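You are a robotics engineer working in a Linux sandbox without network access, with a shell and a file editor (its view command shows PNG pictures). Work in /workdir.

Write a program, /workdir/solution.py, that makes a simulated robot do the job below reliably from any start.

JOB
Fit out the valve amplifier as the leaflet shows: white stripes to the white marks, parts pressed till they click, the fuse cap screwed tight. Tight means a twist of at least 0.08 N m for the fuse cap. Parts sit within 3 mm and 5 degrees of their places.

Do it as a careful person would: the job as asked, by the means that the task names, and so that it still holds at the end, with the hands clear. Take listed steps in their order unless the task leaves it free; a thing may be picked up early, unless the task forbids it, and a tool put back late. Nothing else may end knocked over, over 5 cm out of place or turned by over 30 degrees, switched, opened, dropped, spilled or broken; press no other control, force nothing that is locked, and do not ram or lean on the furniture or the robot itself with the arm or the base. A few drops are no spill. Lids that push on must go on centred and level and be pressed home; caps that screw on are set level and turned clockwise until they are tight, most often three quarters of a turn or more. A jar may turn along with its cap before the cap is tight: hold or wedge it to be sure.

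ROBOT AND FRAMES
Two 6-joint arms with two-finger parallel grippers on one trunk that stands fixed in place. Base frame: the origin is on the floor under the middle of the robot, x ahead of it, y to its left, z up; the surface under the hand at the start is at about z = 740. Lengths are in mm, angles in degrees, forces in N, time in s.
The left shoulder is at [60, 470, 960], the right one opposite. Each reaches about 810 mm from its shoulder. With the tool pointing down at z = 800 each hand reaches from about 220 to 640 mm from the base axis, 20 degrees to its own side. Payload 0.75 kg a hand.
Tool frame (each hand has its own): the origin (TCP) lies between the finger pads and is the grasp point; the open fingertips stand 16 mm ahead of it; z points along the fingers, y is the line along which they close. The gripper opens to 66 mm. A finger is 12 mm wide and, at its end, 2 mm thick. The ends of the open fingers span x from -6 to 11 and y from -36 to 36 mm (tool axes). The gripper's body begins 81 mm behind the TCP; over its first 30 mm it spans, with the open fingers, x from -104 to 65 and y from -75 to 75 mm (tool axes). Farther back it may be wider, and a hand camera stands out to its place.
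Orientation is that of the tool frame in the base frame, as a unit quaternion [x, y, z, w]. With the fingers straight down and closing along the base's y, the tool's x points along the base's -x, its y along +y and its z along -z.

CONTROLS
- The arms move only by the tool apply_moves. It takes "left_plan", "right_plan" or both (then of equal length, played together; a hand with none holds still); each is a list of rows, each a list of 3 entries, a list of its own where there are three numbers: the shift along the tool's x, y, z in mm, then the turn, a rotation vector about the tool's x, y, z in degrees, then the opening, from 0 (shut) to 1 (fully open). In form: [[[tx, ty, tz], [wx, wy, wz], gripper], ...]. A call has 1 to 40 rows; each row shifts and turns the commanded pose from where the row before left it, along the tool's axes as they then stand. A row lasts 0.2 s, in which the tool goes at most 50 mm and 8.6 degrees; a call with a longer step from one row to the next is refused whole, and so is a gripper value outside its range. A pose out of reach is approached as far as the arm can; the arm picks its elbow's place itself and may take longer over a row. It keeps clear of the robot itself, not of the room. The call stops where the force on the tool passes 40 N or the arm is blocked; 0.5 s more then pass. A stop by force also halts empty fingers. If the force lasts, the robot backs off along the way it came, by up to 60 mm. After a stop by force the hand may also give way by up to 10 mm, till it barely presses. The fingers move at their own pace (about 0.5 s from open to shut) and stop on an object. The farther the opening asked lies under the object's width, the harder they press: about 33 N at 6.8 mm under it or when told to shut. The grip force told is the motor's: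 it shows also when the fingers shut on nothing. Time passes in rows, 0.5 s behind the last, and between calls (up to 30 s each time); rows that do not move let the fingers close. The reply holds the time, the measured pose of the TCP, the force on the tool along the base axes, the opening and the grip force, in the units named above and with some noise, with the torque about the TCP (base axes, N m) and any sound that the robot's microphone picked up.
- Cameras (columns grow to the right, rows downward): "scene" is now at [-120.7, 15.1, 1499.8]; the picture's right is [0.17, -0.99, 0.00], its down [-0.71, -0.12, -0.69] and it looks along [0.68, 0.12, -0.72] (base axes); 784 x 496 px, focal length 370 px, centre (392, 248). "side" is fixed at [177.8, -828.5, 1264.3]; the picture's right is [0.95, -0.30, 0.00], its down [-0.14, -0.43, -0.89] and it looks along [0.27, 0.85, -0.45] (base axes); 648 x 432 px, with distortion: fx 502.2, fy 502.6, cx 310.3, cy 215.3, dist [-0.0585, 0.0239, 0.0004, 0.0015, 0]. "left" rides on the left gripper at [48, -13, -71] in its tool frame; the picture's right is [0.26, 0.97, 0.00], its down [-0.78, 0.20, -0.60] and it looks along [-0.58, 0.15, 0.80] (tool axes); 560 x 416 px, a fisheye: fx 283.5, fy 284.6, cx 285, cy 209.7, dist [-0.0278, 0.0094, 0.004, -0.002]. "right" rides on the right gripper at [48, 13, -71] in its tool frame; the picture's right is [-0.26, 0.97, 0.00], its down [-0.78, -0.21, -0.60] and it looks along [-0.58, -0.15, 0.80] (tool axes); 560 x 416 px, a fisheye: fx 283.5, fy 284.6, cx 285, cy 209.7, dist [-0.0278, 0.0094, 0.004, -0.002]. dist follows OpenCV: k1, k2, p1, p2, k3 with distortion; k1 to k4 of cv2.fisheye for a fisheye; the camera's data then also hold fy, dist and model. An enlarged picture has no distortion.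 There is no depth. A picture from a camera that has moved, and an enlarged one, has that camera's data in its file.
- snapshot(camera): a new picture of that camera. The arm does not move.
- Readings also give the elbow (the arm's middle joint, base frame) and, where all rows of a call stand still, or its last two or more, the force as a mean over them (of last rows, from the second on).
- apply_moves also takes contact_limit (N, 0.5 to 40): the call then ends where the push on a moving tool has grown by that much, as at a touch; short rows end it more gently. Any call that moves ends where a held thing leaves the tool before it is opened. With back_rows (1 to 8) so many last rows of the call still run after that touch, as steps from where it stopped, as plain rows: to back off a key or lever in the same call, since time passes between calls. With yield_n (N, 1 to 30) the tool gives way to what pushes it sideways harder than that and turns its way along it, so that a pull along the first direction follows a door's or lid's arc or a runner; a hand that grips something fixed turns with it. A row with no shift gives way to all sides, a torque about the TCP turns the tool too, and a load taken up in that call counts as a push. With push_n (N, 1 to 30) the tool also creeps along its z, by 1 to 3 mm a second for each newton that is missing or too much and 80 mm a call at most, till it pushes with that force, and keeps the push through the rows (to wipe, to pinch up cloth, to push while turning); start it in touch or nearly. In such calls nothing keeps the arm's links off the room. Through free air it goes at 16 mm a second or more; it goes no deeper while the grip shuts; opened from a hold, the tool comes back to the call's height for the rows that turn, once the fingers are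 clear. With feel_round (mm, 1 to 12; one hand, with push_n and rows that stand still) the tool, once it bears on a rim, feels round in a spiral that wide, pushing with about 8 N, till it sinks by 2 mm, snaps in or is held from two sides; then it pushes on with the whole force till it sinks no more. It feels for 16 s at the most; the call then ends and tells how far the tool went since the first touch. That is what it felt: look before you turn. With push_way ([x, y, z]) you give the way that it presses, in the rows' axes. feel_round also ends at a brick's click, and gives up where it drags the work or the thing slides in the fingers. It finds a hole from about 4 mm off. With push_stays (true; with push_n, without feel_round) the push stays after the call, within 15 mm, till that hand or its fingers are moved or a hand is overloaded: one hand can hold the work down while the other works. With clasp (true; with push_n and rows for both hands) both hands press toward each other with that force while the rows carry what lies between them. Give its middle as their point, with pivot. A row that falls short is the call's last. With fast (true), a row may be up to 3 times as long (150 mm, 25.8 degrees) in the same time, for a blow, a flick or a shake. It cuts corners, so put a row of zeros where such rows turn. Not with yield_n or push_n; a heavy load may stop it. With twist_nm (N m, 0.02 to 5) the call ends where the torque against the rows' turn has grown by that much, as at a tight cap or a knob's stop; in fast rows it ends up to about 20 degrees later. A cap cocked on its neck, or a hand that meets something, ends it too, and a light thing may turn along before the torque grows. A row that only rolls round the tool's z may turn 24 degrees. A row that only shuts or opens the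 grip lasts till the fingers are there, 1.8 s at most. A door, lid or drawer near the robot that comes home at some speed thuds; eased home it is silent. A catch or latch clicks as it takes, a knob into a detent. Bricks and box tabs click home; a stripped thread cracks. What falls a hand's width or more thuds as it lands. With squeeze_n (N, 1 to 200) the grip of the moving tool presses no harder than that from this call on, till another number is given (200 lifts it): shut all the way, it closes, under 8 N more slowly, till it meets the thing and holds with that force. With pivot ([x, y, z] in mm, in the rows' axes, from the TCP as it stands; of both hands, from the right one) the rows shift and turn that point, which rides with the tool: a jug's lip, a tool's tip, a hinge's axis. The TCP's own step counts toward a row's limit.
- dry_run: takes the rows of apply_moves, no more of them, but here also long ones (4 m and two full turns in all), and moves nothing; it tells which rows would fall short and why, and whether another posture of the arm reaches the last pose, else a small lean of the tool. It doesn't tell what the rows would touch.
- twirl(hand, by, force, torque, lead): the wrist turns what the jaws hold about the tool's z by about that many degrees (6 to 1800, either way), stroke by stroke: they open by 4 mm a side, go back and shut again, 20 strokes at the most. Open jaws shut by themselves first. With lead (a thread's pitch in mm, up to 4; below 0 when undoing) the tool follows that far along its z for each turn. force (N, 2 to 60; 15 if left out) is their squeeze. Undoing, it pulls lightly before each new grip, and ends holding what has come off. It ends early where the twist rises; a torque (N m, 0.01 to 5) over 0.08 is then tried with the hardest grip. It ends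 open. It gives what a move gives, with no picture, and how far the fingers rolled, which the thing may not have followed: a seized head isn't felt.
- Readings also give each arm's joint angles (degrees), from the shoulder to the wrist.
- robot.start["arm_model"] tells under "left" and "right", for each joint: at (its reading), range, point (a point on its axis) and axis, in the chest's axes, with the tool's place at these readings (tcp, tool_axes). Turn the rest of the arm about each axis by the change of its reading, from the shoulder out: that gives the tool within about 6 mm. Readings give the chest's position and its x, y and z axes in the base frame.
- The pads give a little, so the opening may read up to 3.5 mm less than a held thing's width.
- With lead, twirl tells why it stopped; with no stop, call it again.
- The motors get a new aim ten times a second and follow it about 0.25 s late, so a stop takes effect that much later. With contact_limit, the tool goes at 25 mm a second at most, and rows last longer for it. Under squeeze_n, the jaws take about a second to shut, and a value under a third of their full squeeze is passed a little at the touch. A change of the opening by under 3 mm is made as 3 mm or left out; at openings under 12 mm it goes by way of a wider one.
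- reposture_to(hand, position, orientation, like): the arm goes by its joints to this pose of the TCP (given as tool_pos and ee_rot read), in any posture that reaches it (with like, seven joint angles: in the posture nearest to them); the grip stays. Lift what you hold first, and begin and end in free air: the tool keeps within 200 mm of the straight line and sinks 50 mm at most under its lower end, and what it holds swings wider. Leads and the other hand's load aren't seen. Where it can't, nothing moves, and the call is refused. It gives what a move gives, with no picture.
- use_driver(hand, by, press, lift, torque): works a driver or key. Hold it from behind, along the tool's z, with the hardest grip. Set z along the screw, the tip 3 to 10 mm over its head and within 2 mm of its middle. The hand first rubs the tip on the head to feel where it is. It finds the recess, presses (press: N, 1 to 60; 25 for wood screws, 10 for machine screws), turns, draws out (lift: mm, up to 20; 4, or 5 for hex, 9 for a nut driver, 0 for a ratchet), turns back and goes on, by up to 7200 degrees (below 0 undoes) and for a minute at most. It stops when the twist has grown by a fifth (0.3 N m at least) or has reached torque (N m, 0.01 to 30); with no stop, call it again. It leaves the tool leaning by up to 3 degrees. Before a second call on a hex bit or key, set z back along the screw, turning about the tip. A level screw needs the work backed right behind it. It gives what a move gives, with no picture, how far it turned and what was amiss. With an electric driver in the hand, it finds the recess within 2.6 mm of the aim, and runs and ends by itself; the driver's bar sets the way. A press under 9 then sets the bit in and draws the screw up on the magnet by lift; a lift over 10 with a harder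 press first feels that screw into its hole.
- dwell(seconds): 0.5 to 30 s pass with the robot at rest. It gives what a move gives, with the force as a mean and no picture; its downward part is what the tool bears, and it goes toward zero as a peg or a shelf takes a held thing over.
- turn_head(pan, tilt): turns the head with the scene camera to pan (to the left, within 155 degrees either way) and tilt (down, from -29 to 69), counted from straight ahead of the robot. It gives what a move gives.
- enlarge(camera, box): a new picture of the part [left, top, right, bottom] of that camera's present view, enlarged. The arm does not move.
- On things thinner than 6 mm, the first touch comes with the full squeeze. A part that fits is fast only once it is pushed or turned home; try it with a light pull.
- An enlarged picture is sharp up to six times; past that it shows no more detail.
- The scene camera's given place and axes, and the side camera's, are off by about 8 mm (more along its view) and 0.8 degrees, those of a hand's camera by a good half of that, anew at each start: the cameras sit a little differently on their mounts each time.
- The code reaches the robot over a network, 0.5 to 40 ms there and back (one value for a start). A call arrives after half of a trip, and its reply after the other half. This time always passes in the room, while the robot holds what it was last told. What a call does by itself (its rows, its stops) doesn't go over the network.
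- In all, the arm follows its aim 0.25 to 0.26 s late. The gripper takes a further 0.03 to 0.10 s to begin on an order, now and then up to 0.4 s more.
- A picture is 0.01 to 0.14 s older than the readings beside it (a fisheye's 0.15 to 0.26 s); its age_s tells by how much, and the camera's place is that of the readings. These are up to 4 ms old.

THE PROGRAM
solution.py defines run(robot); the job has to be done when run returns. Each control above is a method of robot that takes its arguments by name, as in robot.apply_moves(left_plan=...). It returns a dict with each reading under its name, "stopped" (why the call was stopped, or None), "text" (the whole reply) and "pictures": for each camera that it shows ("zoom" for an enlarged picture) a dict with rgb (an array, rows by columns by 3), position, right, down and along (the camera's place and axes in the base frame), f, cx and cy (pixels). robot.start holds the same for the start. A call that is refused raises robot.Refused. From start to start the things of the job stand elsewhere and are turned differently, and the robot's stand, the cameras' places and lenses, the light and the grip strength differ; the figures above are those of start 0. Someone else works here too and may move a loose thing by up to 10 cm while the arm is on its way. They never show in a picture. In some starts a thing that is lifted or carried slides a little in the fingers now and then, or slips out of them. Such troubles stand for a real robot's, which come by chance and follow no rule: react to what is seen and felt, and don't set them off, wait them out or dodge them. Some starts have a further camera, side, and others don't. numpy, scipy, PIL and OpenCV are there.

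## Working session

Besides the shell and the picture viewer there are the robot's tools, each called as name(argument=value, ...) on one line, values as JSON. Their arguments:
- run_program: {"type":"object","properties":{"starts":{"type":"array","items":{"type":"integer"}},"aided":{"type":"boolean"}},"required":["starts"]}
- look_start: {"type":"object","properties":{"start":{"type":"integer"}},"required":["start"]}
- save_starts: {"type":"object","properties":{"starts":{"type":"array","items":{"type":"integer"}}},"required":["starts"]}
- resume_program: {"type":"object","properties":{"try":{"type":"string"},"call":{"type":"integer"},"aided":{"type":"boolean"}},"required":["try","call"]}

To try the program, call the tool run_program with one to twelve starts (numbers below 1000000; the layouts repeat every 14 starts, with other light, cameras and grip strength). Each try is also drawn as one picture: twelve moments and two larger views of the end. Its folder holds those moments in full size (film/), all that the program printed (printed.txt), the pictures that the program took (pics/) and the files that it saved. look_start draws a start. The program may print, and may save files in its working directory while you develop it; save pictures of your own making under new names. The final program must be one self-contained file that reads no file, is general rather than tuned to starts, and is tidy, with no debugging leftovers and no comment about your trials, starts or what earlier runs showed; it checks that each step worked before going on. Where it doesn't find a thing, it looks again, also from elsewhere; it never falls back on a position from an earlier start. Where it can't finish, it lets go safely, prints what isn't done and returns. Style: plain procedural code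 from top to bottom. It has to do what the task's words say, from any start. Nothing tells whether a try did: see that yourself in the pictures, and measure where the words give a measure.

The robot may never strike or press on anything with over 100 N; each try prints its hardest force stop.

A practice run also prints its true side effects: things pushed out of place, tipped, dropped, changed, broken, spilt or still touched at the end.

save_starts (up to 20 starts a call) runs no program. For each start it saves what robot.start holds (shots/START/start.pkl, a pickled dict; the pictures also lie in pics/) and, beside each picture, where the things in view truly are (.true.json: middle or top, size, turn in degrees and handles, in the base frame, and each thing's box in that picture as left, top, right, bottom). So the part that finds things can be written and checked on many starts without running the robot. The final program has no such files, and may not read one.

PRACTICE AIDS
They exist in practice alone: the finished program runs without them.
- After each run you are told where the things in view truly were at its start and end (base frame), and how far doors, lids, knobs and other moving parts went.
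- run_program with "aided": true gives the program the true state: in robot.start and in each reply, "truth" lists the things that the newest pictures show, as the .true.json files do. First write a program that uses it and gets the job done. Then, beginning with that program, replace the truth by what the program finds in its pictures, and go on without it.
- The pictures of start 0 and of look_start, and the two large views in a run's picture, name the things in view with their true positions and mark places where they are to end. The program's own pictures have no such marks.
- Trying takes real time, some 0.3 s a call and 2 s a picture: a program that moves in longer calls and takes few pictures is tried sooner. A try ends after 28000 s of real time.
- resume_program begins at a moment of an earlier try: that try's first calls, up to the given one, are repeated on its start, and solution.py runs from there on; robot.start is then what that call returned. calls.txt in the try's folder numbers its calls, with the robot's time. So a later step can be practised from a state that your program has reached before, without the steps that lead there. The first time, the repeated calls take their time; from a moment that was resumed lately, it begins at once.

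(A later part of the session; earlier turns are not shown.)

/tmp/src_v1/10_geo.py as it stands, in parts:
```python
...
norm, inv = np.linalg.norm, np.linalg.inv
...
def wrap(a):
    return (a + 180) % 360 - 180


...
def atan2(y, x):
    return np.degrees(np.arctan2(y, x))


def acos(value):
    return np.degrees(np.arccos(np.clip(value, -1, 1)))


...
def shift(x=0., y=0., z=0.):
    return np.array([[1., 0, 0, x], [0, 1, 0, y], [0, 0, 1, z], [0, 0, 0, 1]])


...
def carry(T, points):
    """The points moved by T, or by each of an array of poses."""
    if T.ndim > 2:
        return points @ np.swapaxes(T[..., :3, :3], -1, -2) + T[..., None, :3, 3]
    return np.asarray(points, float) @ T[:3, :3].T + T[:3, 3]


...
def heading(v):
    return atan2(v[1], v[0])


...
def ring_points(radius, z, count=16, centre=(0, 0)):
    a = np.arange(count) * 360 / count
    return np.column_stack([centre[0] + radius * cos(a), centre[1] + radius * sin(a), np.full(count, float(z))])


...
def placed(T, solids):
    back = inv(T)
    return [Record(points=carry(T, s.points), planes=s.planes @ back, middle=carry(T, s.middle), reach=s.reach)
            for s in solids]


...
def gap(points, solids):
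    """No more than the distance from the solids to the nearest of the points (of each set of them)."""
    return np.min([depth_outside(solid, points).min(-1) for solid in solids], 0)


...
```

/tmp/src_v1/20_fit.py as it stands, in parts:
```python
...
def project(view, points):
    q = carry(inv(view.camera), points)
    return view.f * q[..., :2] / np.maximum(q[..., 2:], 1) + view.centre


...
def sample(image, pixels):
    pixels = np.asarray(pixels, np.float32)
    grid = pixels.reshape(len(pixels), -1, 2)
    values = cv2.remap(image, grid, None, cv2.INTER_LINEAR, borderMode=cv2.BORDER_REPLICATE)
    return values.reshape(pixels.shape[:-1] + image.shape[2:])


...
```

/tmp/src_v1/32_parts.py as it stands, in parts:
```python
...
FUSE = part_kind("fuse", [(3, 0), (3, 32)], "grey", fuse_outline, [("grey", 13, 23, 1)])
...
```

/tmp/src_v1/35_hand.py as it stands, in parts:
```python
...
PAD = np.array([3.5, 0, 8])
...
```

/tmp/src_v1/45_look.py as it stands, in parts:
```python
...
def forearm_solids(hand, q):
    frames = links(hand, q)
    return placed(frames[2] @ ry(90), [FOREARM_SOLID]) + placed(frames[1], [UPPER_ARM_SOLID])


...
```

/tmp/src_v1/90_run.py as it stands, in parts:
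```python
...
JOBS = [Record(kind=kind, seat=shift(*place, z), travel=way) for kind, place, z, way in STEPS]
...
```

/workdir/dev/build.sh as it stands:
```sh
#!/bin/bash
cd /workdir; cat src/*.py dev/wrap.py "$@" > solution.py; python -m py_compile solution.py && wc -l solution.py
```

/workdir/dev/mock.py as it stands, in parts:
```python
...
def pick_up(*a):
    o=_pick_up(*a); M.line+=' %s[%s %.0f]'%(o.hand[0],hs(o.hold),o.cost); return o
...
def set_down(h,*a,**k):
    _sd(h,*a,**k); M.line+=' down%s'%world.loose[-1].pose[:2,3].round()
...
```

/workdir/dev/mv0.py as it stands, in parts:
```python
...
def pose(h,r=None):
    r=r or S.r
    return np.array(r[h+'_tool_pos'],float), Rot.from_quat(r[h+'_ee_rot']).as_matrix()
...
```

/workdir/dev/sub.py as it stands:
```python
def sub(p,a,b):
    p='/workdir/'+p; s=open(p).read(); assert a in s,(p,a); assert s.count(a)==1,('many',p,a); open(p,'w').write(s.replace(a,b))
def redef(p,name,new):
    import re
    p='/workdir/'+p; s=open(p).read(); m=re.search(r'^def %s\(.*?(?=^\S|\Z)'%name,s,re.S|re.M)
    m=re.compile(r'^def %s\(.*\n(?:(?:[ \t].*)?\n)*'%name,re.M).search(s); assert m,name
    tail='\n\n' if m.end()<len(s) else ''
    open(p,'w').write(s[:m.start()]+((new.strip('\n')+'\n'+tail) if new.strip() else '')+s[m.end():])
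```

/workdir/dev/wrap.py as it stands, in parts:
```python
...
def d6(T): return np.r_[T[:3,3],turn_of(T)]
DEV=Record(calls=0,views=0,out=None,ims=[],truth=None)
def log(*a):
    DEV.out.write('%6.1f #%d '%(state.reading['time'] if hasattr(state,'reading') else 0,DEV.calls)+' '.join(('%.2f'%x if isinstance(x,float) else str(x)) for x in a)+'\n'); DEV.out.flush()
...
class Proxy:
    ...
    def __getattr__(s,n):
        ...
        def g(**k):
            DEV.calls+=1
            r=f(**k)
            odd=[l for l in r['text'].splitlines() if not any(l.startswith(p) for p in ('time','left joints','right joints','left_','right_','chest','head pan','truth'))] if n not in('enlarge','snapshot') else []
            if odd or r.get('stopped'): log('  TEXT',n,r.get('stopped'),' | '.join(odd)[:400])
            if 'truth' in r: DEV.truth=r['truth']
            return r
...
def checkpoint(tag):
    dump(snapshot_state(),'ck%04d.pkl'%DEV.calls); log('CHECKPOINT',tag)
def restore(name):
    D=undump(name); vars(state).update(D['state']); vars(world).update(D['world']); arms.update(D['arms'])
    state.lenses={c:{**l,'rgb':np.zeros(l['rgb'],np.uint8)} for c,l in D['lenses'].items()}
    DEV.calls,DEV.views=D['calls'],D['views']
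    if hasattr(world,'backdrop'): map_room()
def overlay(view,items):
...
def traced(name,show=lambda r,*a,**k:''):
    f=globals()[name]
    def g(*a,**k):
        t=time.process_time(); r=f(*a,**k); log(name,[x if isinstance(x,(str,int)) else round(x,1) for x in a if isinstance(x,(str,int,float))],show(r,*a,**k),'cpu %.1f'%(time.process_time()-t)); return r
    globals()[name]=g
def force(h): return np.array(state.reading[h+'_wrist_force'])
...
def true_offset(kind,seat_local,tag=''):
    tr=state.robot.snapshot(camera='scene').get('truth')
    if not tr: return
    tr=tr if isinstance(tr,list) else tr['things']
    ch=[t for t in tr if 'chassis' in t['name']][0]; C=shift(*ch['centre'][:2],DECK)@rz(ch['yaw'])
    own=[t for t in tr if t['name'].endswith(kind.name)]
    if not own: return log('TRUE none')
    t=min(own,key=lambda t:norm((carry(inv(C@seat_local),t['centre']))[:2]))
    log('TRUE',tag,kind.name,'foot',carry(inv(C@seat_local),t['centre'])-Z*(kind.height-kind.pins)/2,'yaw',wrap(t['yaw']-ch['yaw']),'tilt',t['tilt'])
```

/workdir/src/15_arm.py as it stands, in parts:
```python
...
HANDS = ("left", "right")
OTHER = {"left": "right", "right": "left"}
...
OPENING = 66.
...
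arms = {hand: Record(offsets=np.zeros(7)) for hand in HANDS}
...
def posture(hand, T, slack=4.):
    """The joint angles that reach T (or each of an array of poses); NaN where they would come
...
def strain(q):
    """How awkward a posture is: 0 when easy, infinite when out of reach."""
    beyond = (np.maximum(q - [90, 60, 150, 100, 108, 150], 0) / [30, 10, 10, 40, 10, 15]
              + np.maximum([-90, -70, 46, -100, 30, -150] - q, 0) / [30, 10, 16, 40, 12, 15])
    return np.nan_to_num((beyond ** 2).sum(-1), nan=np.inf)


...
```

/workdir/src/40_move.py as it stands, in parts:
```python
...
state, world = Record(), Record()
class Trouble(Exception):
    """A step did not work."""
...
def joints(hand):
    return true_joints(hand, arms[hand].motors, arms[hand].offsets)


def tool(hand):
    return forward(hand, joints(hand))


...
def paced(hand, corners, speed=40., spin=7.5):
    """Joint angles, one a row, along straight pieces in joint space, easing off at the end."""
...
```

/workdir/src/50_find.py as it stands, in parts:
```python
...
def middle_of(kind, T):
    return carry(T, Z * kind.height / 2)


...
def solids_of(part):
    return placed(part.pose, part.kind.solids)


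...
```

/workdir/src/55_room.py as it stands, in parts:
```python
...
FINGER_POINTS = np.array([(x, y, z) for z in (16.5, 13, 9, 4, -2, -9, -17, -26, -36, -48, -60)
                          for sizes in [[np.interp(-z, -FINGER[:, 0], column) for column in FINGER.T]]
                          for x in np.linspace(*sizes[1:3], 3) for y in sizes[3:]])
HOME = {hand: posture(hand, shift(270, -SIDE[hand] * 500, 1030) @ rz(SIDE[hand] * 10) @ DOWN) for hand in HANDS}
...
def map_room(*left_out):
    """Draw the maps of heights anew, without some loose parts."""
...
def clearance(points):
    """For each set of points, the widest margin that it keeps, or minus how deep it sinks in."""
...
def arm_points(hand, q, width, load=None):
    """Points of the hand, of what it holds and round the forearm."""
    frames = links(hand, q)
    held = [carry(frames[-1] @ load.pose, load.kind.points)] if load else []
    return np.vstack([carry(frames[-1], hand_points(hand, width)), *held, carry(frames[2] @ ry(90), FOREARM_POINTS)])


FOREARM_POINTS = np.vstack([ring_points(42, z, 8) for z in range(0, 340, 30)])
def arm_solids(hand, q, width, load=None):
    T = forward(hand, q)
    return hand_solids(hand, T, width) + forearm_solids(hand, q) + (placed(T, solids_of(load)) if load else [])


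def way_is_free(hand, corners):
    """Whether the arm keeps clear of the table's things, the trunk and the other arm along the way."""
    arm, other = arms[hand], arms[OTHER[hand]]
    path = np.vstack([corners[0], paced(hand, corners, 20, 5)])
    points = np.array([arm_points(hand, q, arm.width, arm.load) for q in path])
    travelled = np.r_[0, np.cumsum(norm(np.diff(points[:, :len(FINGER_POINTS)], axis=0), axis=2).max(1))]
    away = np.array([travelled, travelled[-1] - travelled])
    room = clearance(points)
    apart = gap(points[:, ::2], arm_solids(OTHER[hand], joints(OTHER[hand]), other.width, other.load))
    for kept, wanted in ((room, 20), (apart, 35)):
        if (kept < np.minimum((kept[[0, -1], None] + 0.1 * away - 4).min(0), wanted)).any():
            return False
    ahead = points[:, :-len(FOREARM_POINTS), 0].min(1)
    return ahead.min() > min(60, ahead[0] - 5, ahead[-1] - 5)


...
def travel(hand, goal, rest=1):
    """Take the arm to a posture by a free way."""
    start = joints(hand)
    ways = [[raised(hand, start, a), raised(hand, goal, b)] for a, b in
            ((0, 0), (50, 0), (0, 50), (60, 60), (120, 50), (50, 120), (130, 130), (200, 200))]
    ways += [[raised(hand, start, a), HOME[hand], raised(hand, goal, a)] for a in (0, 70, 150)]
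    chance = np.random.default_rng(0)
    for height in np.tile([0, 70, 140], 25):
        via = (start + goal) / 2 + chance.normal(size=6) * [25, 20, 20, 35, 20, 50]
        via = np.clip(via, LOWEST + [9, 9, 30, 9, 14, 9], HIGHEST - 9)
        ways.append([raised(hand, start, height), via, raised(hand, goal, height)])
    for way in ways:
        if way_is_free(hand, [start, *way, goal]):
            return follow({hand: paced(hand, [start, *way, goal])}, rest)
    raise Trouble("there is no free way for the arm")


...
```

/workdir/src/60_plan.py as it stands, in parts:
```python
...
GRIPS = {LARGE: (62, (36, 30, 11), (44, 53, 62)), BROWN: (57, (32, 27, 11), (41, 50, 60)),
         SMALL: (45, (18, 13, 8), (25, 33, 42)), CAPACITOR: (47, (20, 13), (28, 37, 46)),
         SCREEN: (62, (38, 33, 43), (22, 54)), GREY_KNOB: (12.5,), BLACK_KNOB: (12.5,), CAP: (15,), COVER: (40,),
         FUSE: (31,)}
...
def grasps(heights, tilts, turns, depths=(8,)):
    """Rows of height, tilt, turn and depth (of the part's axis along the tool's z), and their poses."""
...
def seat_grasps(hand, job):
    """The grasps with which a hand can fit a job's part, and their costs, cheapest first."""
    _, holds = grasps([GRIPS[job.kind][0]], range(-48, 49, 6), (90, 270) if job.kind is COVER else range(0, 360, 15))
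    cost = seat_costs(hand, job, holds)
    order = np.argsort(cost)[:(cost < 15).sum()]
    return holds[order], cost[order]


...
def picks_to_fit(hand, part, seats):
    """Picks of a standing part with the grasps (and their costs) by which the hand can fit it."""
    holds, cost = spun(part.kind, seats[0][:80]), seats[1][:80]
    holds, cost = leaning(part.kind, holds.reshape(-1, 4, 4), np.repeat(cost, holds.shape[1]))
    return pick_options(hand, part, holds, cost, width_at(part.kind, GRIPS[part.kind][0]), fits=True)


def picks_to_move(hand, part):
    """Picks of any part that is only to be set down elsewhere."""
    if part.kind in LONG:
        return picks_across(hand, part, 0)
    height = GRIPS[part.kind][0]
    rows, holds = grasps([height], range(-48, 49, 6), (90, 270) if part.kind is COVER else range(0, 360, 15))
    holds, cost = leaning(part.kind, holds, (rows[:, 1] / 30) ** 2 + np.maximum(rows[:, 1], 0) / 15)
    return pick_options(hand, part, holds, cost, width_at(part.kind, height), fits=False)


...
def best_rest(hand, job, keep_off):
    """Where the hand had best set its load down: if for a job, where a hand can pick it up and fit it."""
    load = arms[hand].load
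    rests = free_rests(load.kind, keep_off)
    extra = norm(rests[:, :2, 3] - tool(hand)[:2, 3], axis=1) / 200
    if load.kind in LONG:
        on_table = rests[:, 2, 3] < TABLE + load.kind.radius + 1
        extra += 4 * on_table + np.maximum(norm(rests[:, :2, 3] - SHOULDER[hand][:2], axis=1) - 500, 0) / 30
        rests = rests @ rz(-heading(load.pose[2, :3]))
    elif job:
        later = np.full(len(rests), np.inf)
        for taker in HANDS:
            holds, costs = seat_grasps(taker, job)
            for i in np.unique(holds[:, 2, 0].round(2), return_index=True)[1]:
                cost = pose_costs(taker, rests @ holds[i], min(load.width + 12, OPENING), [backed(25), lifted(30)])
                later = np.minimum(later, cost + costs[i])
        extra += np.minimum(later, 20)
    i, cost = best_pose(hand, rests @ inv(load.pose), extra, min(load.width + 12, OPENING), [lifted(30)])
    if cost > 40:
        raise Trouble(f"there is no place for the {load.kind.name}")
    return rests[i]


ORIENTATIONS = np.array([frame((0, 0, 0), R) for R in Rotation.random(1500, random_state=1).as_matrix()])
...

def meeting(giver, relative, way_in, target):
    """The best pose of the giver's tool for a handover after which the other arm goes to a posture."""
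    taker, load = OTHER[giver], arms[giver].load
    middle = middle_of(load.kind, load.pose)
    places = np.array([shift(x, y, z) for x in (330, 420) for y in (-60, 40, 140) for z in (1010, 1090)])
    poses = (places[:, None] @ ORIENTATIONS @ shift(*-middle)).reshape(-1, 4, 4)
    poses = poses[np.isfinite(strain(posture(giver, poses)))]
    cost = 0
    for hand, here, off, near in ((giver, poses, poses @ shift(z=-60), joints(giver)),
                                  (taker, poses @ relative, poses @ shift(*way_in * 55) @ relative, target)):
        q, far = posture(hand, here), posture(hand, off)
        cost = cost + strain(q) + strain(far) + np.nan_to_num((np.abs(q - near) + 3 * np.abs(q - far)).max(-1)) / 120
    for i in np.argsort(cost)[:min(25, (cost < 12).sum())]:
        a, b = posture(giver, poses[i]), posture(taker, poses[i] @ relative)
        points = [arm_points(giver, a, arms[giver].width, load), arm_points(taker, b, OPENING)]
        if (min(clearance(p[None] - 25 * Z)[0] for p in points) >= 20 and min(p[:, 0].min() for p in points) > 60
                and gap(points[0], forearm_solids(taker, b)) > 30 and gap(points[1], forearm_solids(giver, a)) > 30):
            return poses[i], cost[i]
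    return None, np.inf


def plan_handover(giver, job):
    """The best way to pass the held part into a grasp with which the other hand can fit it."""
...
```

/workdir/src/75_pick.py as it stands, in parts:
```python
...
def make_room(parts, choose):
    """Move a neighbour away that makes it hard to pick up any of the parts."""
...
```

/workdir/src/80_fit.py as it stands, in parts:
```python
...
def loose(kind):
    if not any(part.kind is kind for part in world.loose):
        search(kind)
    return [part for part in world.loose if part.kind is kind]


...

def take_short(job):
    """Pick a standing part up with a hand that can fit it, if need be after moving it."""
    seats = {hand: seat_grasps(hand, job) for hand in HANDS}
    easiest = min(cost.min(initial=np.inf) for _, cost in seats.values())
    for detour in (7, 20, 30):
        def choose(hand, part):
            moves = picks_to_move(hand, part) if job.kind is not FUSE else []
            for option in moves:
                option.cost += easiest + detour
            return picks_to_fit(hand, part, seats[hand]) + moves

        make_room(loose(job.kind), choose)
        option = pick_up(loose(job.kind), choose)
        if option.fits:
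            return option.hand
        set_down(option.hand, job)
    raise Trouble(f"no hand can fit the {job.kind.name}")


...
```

```bash
cd /workdir; cat > /tmp/e3.py <<'EOF'
exec(open('/workdir/dev/sub.py').read())
redef('src/55_room.py','way_is_free','''
def way_is_free(hand, corners, width, load, others):
    """Whether the arm keeps clear of the table's things, the trunk and some other solids along the way."""
    path = np.vstack([corners[0], paced(hand, corners, 20, 5)])
    points = np.array([arm_points(hand, q, width, load) for q in path])
    travelled = np.r_[0, np.cumsum(norm(np.diff(points[:, :len(FINGER_POINTS)], axis=0), axis=2).max(1))]
    away = np.array([travelled, travelled[-1] - travelled])
    for kept, wanted in ((clearance(points), 20), (gap(points[:, ::2], others), 35)):
        if (kept < np.minimum((kept[[0, -1], None] + 0.1 * away - 4).min(0), wanted)).any():
            return False
    ahead = points[:, :-len(FOREARM_POINTS), 0].min(1)
    return ahead.min() > min(60, ahead[0] - 5, ahead[-1] - 5)
''')
sub('src/55_room.py','''    start = joints(hand)
    ways =''','''    start, arm, other = joints(hand), arms[hand], arms[OTHER[hand]]
    others = arm_solids(OTHER[hand], joints(OTHER[hand]), other.width, other.load)
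    ways =''')
sub('src/55_room.py','if way_is_free(hand, [start, *way, goal]):','if way_is_free(hand, [start, *way, goal], arm.width, arm.load, others):')
redef('src/60_plan.py','meeting','''
def meeting(giver, relative, way_in, target):
    """The best pose of the giver's tool for a handover after which the other arm goes to a posture."""
    taker, load = OTHER[giver], arms[giver].load
    middle = middle_of(load.kind, load.pose)
    places = np.array([shift(x, y, z) for x in (330, 420) for y in (-60, 40, 140) for z in (1010, 1090)])
    poses = (places[:, None] @ ORIENTATIONS @ shift(*-middle)).reshape(-1, 4, 4)
    poses = poses[np.isfinite(strain(posture(giver, poses)))]
    cost, close, apart = 0, {}, {}
    for hand, here, off, near in ((giver, poses, poses @ shift(z=-60), joints(giver)),
                                  (taker, poses @ relative, poses @ shift(*way_in * 55) @ relative, target)):
        q, far = close[hand], apart[hand] = posture(hand, here), posture(hand, off)
        cost = cost + strain(q) + strain(far) + np.nan_to_num((np.abs(q - near) + 3 * np.abs(q - far)).max(-1)) / 120
    for i in np.argsort(cost)[:min(25, (cost < 12).sum())]:
        points = {hand: arm_points(hand, close[hand][i], OPENING, arms[hand].load) for hand in HANDS}
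        solids = {hand: arm_solids(hand, close[hand][i], arms[hand].width, arms[hand].load) for hand in HANDS}
        if all(clearance(points[hand][None] - 25 * Z)[0] >= 20 and points[hand][:, 0].min() > 60
               and gap(points[hand], forearm_solids(OTHER[hand], close[OTHER[hand]][i])) > 30
               and way_is_free(hand, [apart[hand][i], HOME[hand]], OPENING, None, solids[OTHER[hand]]) for hand in HANDS):
            return poses[i], cost[i]
    return None, np.inf
''')
sub('src/60_plan.py','''            holds, costs = seat_grasps(taker, job)
            for i in np.unique''','''            holds, costs = seat_grasps(taker, job)
            spare = grasps(GRIPS[job.kind], range(-48, 1, 6), [90])[1]      # to move it once more
            holds, costs = np.vstack([holds, spare]), np.r_[costs, np.full(len(spare), costs.min(initial=50) + 12)]
            for i in np.unique''')
sub('src/60_plan.py','extra += np.minimum(later, 20)','extra += np.minimum(later, 25)')
redef('src/80_fit.py','take_short','''
def take_short(job):
    """Pick a standing part up with a hand that can fit it, if need be after moving it."""
    seats = {hand: seat_grasps(hand, job) for hand in HANDS}
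    for detour in (7, 14, 22, 30):
        def choose(hand, part):
            moves = picks_to_move(hand, part) if job.kind is not FUSE else []
            for option in moves:
                option.cost += seats[hand][1].min(initial=5) + detour
            return picks_to_fit(hand, part, seats[hand]) + moves

        make_room(loose(job.kind), choose)
        option = pick_up(loose(job.kind), choose)
        if option.fits:
            return option.hand
        set_down(option.hand, job)
    raise Trouble(f"no hand can fit the {job.kind.name}")
''')
EOF
python3 /tmp/e3.py; export OMP_NUM_THREADS=1 OPENBLAS_NUM_THREADS=1; time python dev/mock.py 0 3 5 8 10 11 2>&1 | cut -c1-220
```

```text
0: at [342.   57.1  90. ]
   black kno r[z12 t-0 12] down[ 315. -222.] r[z12 t-48 11] 39s
   grey knob r[z13 t-6 12] down[ 315. -147.] r[z12 t-0 19] down[ 315. -147.] r[z12 t-0 27] down[ 315. -147.] r[z12 t-0 35] down[ 315. -147.] TROUBLE no hand can fit the grey knob ['take_short'] 54s
   robot 631s pics 72 cpu 74s
3: at [344.9  38.5 -90. ]
   transform r[z40 t-0 12] down[ 290. -169.] l[z40 t-30 3] 45s
   brown-bas l[z31 t-70 8] >[z57 t-36 7] 42s
   robot 593s pics 71 cpu 37s
5: at [ 415.    25.2 -167.6]
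   transform r[z40 t-48 10] 24s
   small val l[z45 t-60 17] >None down[539. 360.] l[z18 t-90 0] >[z45 t-0 1] 62s
   black kno r[z12 t-0 12] down[ 290. -179.] l[z12 t-30 4] 43s
   grey knob r[z12 t-0 12] down[ 290. -179.] l[z12 t-30 4] 47s
   robot 633s pics 74 cpu 50s
8: r[z12 t-0 0] down[ 340. -178.] at [343.4  24.5 -90. ]
   transform r[z40 t-6 14] down[515. -78.] l[z40 t-36 7] 45s
   robot 630s pics 72 cpu 66s
10: at [394.   40.2  -0. ]
   large val l[z12 t120 1] >[z62 t-18 2] TROUBLE there is no free way for the arm ['take_long', 'hand_over', 'park', 'travel'] 29s
   robot 509s pics 64 cpu 30s
11: l[z38 t90 0] down[465. 291.] r[z12 t-0 0] down[ 365. -146.] at [344.5  44.3 -90. ]
   transform r[z40 t-0 12] down[ 290. -171.] l[z40 t-30 3] 45s
   capacitor r[z19 t70 8] >[z47 t-12 2] 39s
   robot 607s pics 70 cpu 39s
real	2m36.719s
user	4m52.326s
sys	0m2.102s
```

```bash
cd /workdir; cat > /tmp/e4.py <<'EOF'
exec(open('/workdir/dev/sub.py').read())
sub('src/60_plan.py','''        solids = {hand: arm_solids(hand, close[hand][i], arms[hand].width, arms[hand].load) for hand in HANDS}
''','''        solids = {hand: arm_solids(hand, close[hand][i], OPENING) + placed(poses[i], solids_of(load)) for hand in HANDS}
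''')
sub('src/60_plan.py','(rows[:, 1] / 30) ** 2 + np.maximum(rows[:, 1], 0) / 15)','((rows[:, 1] + 24) / 18) ** 2)')
EOF
python3 /tmp/e4.py; export OMP_NUM_THREADS=1 OPENBLAS_NUM_THREADS=1; time python dev/mock.py 0 10 2>&1 | cut -c1-220
cat > dev/tr.py <<'EOF'
traced('check_chassis',lambda r:(round(r,1),d6(world.chassis)))
traced('choose_handles',lambda r,g:r and [(h,carry(o.hold,PAD).round(),int(acos(-o.hold[2,2])),round(float(o.cost),1)) for h,o in r.items()])
def hs(H): return 'z%.0f t%.0f turn%.0f'%(carry(H,PAD)[2],atan2(H[2,0],-H[2,2]),heading(H[:3,1]))
traced('pick_up',lambda o,*a:(o.part.kind.name,o.hand,hs(o.hold),'cost %.1f'%o.cost,o.fits,o.part.pose[:3,3],'q',joints(o.hand)))
traced('close_on',lambda r,h,k,T,w:(r,arms[h].width))
traced('plan_handover',lambda o,*a:o and (hs(o.hold),'cost %.1f'%o.cost,o.pose[:3,3]))
traced('stripe_turn',lambda r,*a:np.array([wrap(r[0]),r[1]*10]))
traced('end_is_closed',lambda r,view,T:(r,np.ptp(np.percentile(np.log(sample(view.rgb,project(view,carry(T,np.vstack([ring_points(r,76,24) for r in (3,6,9,12,14)])))).mean(-1)+10),(5,95)))))
traced('bear_down',lambda r,h,seat,*a:(d6(inv(seat)@tool(h)@arms[h].load.pose),'F',force(h),'w',arms[h].width))
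traced('line_up',lambda r,h,job:(hs(inv(arms[h].load.pose)),'q',joints(h)))
traced('set_down',lambda r,*a,**k:world.loose[-1].pose[:3,3]); traced('drag',lambda r,g:(d6(world.chassis),[arms[h].width for h in HANDS]))
traced('press_home',lambda r,*a:r); traced('seat_error',lambda r,*a:r); traced('search'); traced('make_room')
traced('tighten',lambda r,j:state.reading['right_wrist_torque']+state.reading['left_wrist_torque'])
_fit_part,_line_up,_pass_rim=fit_part,line_up,pass_rim
def fit_part(job):
    log('======== JOB',JOBS.index(job),job.kind.name); checkpoint('job %d'%JOBS.index(job)); DEV.job=job
    r=_fit_part(job); true_offset(job.kind,job.pose,'END'); return r
def line_up(hand,job):
    checkpoint('taken'); return _line_up(hand,job)
_run=run
@session
def run(robot): _run(robot)
EOF
python3 - <<'EOF'
exec(open('/workdir/dev/sub.py').read())
sub('dev/wrap.py',"if not any(l.startswith(p) for p in ('time',","if not any(l.startswith(p) for p in ('stops so far','time',")
sub('dev/wrap.py',"    if hasattr(world,'backdrop'): map_room()","    world.fitted=[next(j for j in JOBS if j.kind is f.kind and np.allclose(j.pose,f.pose)) for f in world.fitted]\n    if hasattr(world,'backdrop'): map_room()")
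sub('dev/wrap.py',"    tr=state.robot.snapshot(camera='scene').get('truth')\n","    if 'truth' not in state.robot.start: return\n    tr=state.robot.snapshot(camera='scene').get('truth')\n")
EOF
sh dev/build.sh dev/tr.py
```

```text
0: at [342.   57.1  90. ]
   black kno r[z12 t-24 12] down[ 315. -222.] r[z12 t-48 11] 39s
   grey knob r[z12 t-24 12] down[490.  28.] l[z12 t-18 2] 46s
   robot 623s pics 72 cpu 76s
10: at [394.   40.2  -0. ]
   large val l[z12 t120 1] >[z62 t36 10] 49s
   robot 528s pics 67 cpu 45s
2394 solution.py
real	1m16.970s
user	1m58.715s
sys	0m3.054s
```

run_program(starts=[2,9,13,8], aided=true)

```text
start 2: the program ran to its end; ended at 573 s after 284 calls; force stops 0; side effects: none; picture: runs/020_start2/film.png
truly, at the start (base frame, mm): amplifier chassis middle [524.0, 44.0, 789.0], turned -168.0 degrees; fuse middle [555.0, -180.0, 764.0], turned -90.0 degrees; transformer cover middle [609.0, -327.0, 776.0], turned -83.0 degrees; large valve middle [568.0, 254.0, 768.0], turned -27.0 degrees; large valve middle [647.0, 421.0, 767.0], turned -114.0 degrees; brown-based valve middle [713.0, 403.0, 765.0], turned 122.0 degrees; small valve middle [685.0, 319.0, 758.0], turned 158.0 degrees; small valve middle [543.0, 397.0, 758.0], turned -172.0 degrees; valve screen middle [367.0, 306.0, 758.0], turned -165.0 degrees; valve screen middle [456.0, 365.0, 766.0], turned -80.0 degrees; capacitor middle [680.0, -209.0, 763.0], turned -175.0 degrees; capacitor middle [633.0, -242.0, 763.0], turned 124.0 degrees; grey knob middle [422.0, -145.0, 757.0], turned 15.0 degrees; black knob middle [496.0, -254.0, 757.0], turned -153.0 degrees; grey knob middle [281.0, -265.0, 749.0], turned 11.0 degrees; fuse cap middle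 [520.0, -337.0, 760.0], turned 5.0 degrees
truly, at the end (base frame, mm): amplifier chassis middle [393.0, 22.0, 789.0], turned -178.0 degrees; fuse middle [276.0, -43.0, 804.0], turned 152.0 degrees; transformer cover middle [497.0, -26.0, 816.0], turned 2.0 degrees; large valve middle [568.0, 254.0, 768.0], turned -27.0 degrees; large valve middle [647.0, 421.0, 767.0], turned -114.0 degrees; brown-based valve middle [713.0, 403.0, 765.0], turned 122.0 degrees; small valve middle [685.0, 319.0, 758.0], turned 158.0 degrees; small valve middle [543.0, 397.0, 758.0], turned -172.0 degrees; valve screen middle [367.0, 306.0, 758.0], turned -165.0 degrees; valve screen middle [456.0, 365.0, 766.0], turned -80.0 degrees; capacitor middle [680.0, -209.0, 763.0], turned -175.0 degrees; capacitor middle [633.0, -242.0, 763.0], turned 124.0 degrees; grey knob middle [422.0, -145.0, 757.0], turned 15.0 degrees; black knob middle [496.0, -254.0, 757.0], turned -153.0 degrees; grey knob middle [281.0, -265.0, 749.0], turned 11.0 degrees; fuse cap middle [277.0, -44.0, 813.0], turned -122.0 degrees
Trouble: a move was stopped (stopped in row 11 (left hand): the held thing left the tool; the commanded pose is now the measured one).
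Trouble: a move was stopped (stopped in row 2 (left hand): the held thing left the tool; the commanded pose is now the measured one).
Trouble: a move was stopped (stopped in row 10 (left hand): the held thing left the tool; the commanded pose is now the measured one).
Trouble: a move was stopped (stopped in row 10 (left hand): the held thing left the tool; the commanded pose is now the measured one).
Trouble: a move was stopped (stopped in row 8 (left hand): the held thing left the tool; the commanded pose is now the measured one).
Trouble: a move was stopped (stopped in row 1 (left hand): the held thing left the tool; the commanded pose is now the measured one).
CRASH    def run(robot): _run(robot)
                    ~~~~^^^^^^^
  File "solution.py", line 2265, in run
    persist(tighten, job)
    ~~~~~~~^^^^^^^^^^^^^^
  File "solution.py", line 2254, in persist
    raise Trouble("a step failed again and again")
<run_path>.Trouble: a step failed again and again

start 9: the program ran to its end; ended at 588 s after 292 calls; force stops 0; side effects: amp fuse cap is still touched; picture: runs/020_start9/film.png
truly, at the start (base frame, mm): amplifier chassis middle [549.0, 43.0, 789.0], turned 170.0 degrees; fuse middle [556.0, -175.0, 764.0], turned -87.0 degrees; transformer cover middle [530.0, -337.0, 776.0], turned -34.0 degrees; large valve middle [708.0, 431.0, 773.0], turned 63.0 degrees; large valve middle [574.0, 292.0, 767.0], turned 95.0 degrees; brown-based valve middle [556.0, 357.0, 763.0], turned 75.0 degrees; small valve middle [530.0, 437.0, 758.0], turned -121.0 degrees; small valve middle [599.0, 392.0, 758.0], turned -173.0 degrees; valve screen middle [290.0, 249.0, 758.0], turned 94.0 degrees; valve screen middle [297.0, 428.0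, 758.0], turned 105.0 degrees; capacitor middle [660.0, -164.0, 763.0], turned -96.0 degrees; capacitor middle [708.0, -350.0, 763.0], turned -173.0 degrees; grey knob middle [463.0, -144.0, 757.0], turned 161.0 degrees; black knob middle [470.0, -248.0, 757.0], turned 76.0 degrees; grey knob middle [357.0, -284.0, 749.0], turned 59.0 degrees; fuse cap middle [576.0, -215.0, 760.0], turned -150.0 degrees
truly, at the end (base frame, mm): amplifier chassis middle [384.0, 30.0, 789.0], turned 174.0 degrees; fuse middle [260.0, -18.0, 804.0], turned 146.0 degrees; transformer cover middle [481.0, -32.0, 816.0], turned -6.0 degrees; large valve middle [708.0, 431.0, 773.0], turned 63.0 degrees; large valve middle [574.0, 292.0, 767.0], turned 95.0 degrees; brown-based valve middle [556.0, 357.0, 763.0], turned 75.0 degrees; small valve middle [530.0, 437.0, 758.0], turned -121.0 degrees; small valve middle [599.0, 392.0, 758.0], turned -173.0 degrees; valve screen middle [290.0, 249.0, 758.0], turned 94.0 degrees; valve screen middle [297.0, 428.0, 758.0], turned 105.0 degrees; capacitor middle [661.0, -164.0, 763.0], turned -96.0 degrees; capacitor middle [708.0, -350.0, 763.0], turned -173.0 degrees; grey knob middle [464.0, -144.0, 757.0], turned 161.0 degrees; black knob middle [470.0, -248.0, 757.0], turned 76.0 degrees; grey knob middle [357.0, -284.0, 749.0], turned 59.0 degrees; fuse cap middle [260.0, -18.0, 813.0], turned 14.0 degrees
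Trouble: a move was stopped (stopped in row 11 (left hand): the held thing left the tool; the commanded pose is now the measured one).
Trouble: a move was stopped (stopped in row 9 (left hand): the held thing left the tool; the commanded pose is now the measured one).
Trouble: a move was stopped (stopped in row 4 (left hand): the held thing left the tool; the commanded pose is now the measured one).
Trouble: a move was stopped (stopped in row 11 (left hand): the held thing left the tool; the commanded pose is now the measured one).
Trouble: a move was stopped (stopped in row 11 (left hand): the held thing left the tool; the commanded pose is now the measured one).
Trouble: a move was stopped (stopped in row 11 (left hand): the held thing left the tool; the commanded pose is now the measured one).
CRASH    def run(robot): _run(robot)
                    ~~~~^^^^^^^
  File "solution.py", line 2265, in run
    persist(tighten, job)
    ~~~~~~~^^^^^^^^^^^^^^
  File "solution.py", line 2254, in persist
    raise Trouble("a step failed again and again")
<run_path>.Trouble: a step failed again and again

start 13: the program ran to its end; ended at 625 s after 319 calls; force stops 0; side effects: none; picture: runs/020_start13/film.png
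truly, at the start (base frame, mm): amplifier chassis middle [541.0, 63.0, 789.0], turned 169.0 degrees; fuse middle [567.0, -198.0, 764.0], turned -92.0 degrees; transformer cover middle [559.0, -380.0, 776.0], turned -87.0 degrees; large valve middle [535.0, 383.0, 767.0], turned -5.0 degrees; large valve middle [579.0, 512.0, 768.0], turned 64.0 degrees; brown-based valve middle [588.0, 392.0, 762.0], turned -145.0 degrees; small valve middle [686.0, 171.0, 750.0], turned -89.0 degrees; small valve middle [731.0, 294.0, 750.0], turned -178.0 degrees; valve screen middle [460.0, 408.0, 766.0], turned -40.0 degrees; valve screen middle [349.0, 424.0, 758.0], turned -51.0 degrees; capacitor middle [611.0, -176.0, 763.0], turned -46.0 degrees; capacitor middle [598.0, -251.0, 763.0], turned -107.0 degrees; grey knob middle [367.0, -223.0, 749.0], turned -87.0 degrees; black knob middle [459.0, -329.0, 757.0], turned 129.0 degrees; grey knob middle [348.0, -330.0, 749.0], turned 166.0 degrees; fuse cap middle [544.0, -266.0, 760.0], turned 131.0 degrees
truly, at the end (base frame, mm): amplifier chassis middle [386.0, 35.0, 789.0], turned 178.0 degrees; fuse middle [267.0, -23.0, 804.0], turned 85.0 degrees; transformer cover middle [489.0, -18.0, 816.0], turned -2.0 degrees; large valve middle [535.0, 383.0, 767.0], turned -5.0 degrees; large valve middle [579.0, 512.0, 768.0], turned 64.0 degrees; brown-based valve middle [588.0, 392.0, 762.0], turned -145.0 degrees; small valve middle [686.0, 171.0, 750.0], turned -89.0 degrees; small valve middle [731.0, 294.0, 750.0], turned -178.0 degrees; valve screen middle [460.0, 408.0, 766.0], turned -40.0 degrees; valve screen middle [349.0, 424.0, 758.0], turned -51.0 degrees; capacitor middle [610.0, -173.0, 763.0], turned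 111.0 degrees; capacitor middle [596.0, -250.0, 763.0], turned 150.0 degrees; grey knob middle [367.0, -223.0, 749.0], turned -87.0 degrees; black knob middle [459.0, -328.0, 757.0], turned 129.0 degrees; grey knob middle [348.0, -330.0, 749.0], turned 166.0 degrees; fuse cap middle [267.0, -23.0, 813.0], turned -40.0 degrees
Trouble: a move was stopped (stopped in row 11 (left hand): the held thing left the tool; the commanded pose is now the measured one).
Trouble: a move was stopped (stopped in row 9 (left hand): the held thing left the tool; the commanded pose is now the measured one).
Trouble: a move was stopped (stopped in row 3 (left hand): the held thing left the tool; the commanded pose is now the measured one).
Trouble: a move was stopped (stopped in row 1 (left hand): the held thing left the tool; the commanded pose is now the measured one).
Trouble: a move was stopped (stopped in row 9 (left hand): the held thing left the tool; the commanded pose is now the measured one).
Trouble: a move was stopped (stopped in row 2 (left hand): the held thing left the tool; the commanded pose is now the measured one).
CRASH    def run(robot): _run(robot)
                    ~~~~^^^^^^^
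  File "solution.py", line 2265, in run
    persist(tighten, job)
    ~~~~~~~^^^^^^^^^^^^^^
  File "solution.py", line 2254, in persist
    raise Trouble("a step failed again and again")
<run_path>.Trouble: a step failed again and again

start 8: the program ran to its end; ended at 637 s after 319 calls; force stops 0; side effects: none; picture: runs/020_start8/film.png
truly, at the start (base frame, mm): amplifier chassis middle [554.0, 2.0, 789.0], turned -92.0 degrees; fuse middle [571.0, -241.0, 764.0], turned -93.0 degrees; transformer cover middle [635.0, -258.0, 776.0], turned 0.0 degrees; large valve middle [685.0, 419.0, 767.0], turned -173.0 degrees; large valve middle [704.0, 244.0, 768.0], turned 89.0 degrees; brown-based valve middle [583.0, 318.0, 763.0], turned -138.0 degrees; small valve middle [523.0, 264.0, 758.0], turned 150.0 degrees; small valve middle [532.0, 308.0, 758.0], turned 120.0 degrees; valve screen middle [354.0, 454.0, 758.0], turned 78.0 degrees; valve screen middle [327.0, 277.0, 758.0], turned -107.0 degrees; capacitor middle [699.0, -253.0, 763.0], turned -65.0 degrees; capacitor middle [530.0, -413.0, 763.0], turned -141.0 degrees; grey knob middle [338.0, -143.0, 749.0], turned 88.0 degrees; black knob middle [463.0, -303.0, 757.0], turned -67.0 degrees; grey knob middle [356.0, -362.0, 749.0], turned 101.0 degrees; fuse cap middle [538.0, -308.0, 760.0], turned -87.0 degrees
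truly, at the end (base frame, mm): amplifier chassis middle [370.0, 36.0, 789.0], turned -77.0 degrees; fuse middle [456.0, -66.0, 804.0], turned -173.0 degrees; transformer cover middle [397.0, 148.0, 816.0], turned -77.0 degrees; large valve middle [688.0, 423.0, 767.0], turned -178.0 degrees; large valve middle [698.0, 249.0, 768.0], turned 142.0 degrees; brown-based valve middle [579.0, 327.0, 763.0], turned 155.0 degrees; small valve middle [524.0, 271.0, 758.0], turned -21.0 degrees; small valve middle [530.0, 319.0, 758.0], turned 117.0 degrees; valve screen middle [354.0, 454.0, 758.0], turned 78.0 degrees; valve screen middle [327.0, 277.0, 758.0], turned -107.0 degrees; capacitor middle [696.0, -251.0, 763.0], turned 116.0 degrees; capacitor middle [529.0, -414.0, 763.0], turned -141.0 degrees; grey knob middle [342.0, -178.0, 749.0], turned 144.0 degrees; black knob middle [462.0, -304.0, 757.0], turned -67.0 degrees; grey knob middle [356.0, -362.0, 749.0], turned 101.0 degrees; fuse cap middle [456.0, -65.0, 813.0], turned -160.0 degrees
Trouble: the fuse cap is not on its holder.
Trouble: a move was stopped (stopped in row 8 (right hand): the held thing left the tool; the commanded pose is now the measured one).
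Trouble: a move was stopped (stopped in row 6 (right hand): the held thing left the tool; the commanded pose is now the measured one).
Trouble: a move was stopped (stopped in row 3 (right hand): the held thing left the tool; the commanded pose is now the measured one).
Trouble: a move was stopped (stopped in row 8 (right hand): the held thing left the tool; the commanded pose is now the measured one).
Trouble: a move was stopped (stopped in row 8 (right hand): the held thing left the tool; the commanded pose is now the measured one).
CRASH    def run(robot): _run(robot)
                    ~~~~^^^^^^^
  File "solution.py", line 2265, in run
    persist(tighten, job)
    ~~~~~~~^^^^^^^^^^^^^^
  File "solution.py", line 2254, in persist
    raise Trouble("a step failed again and again")
<run_path>.Trouble: a step failed again and again
```

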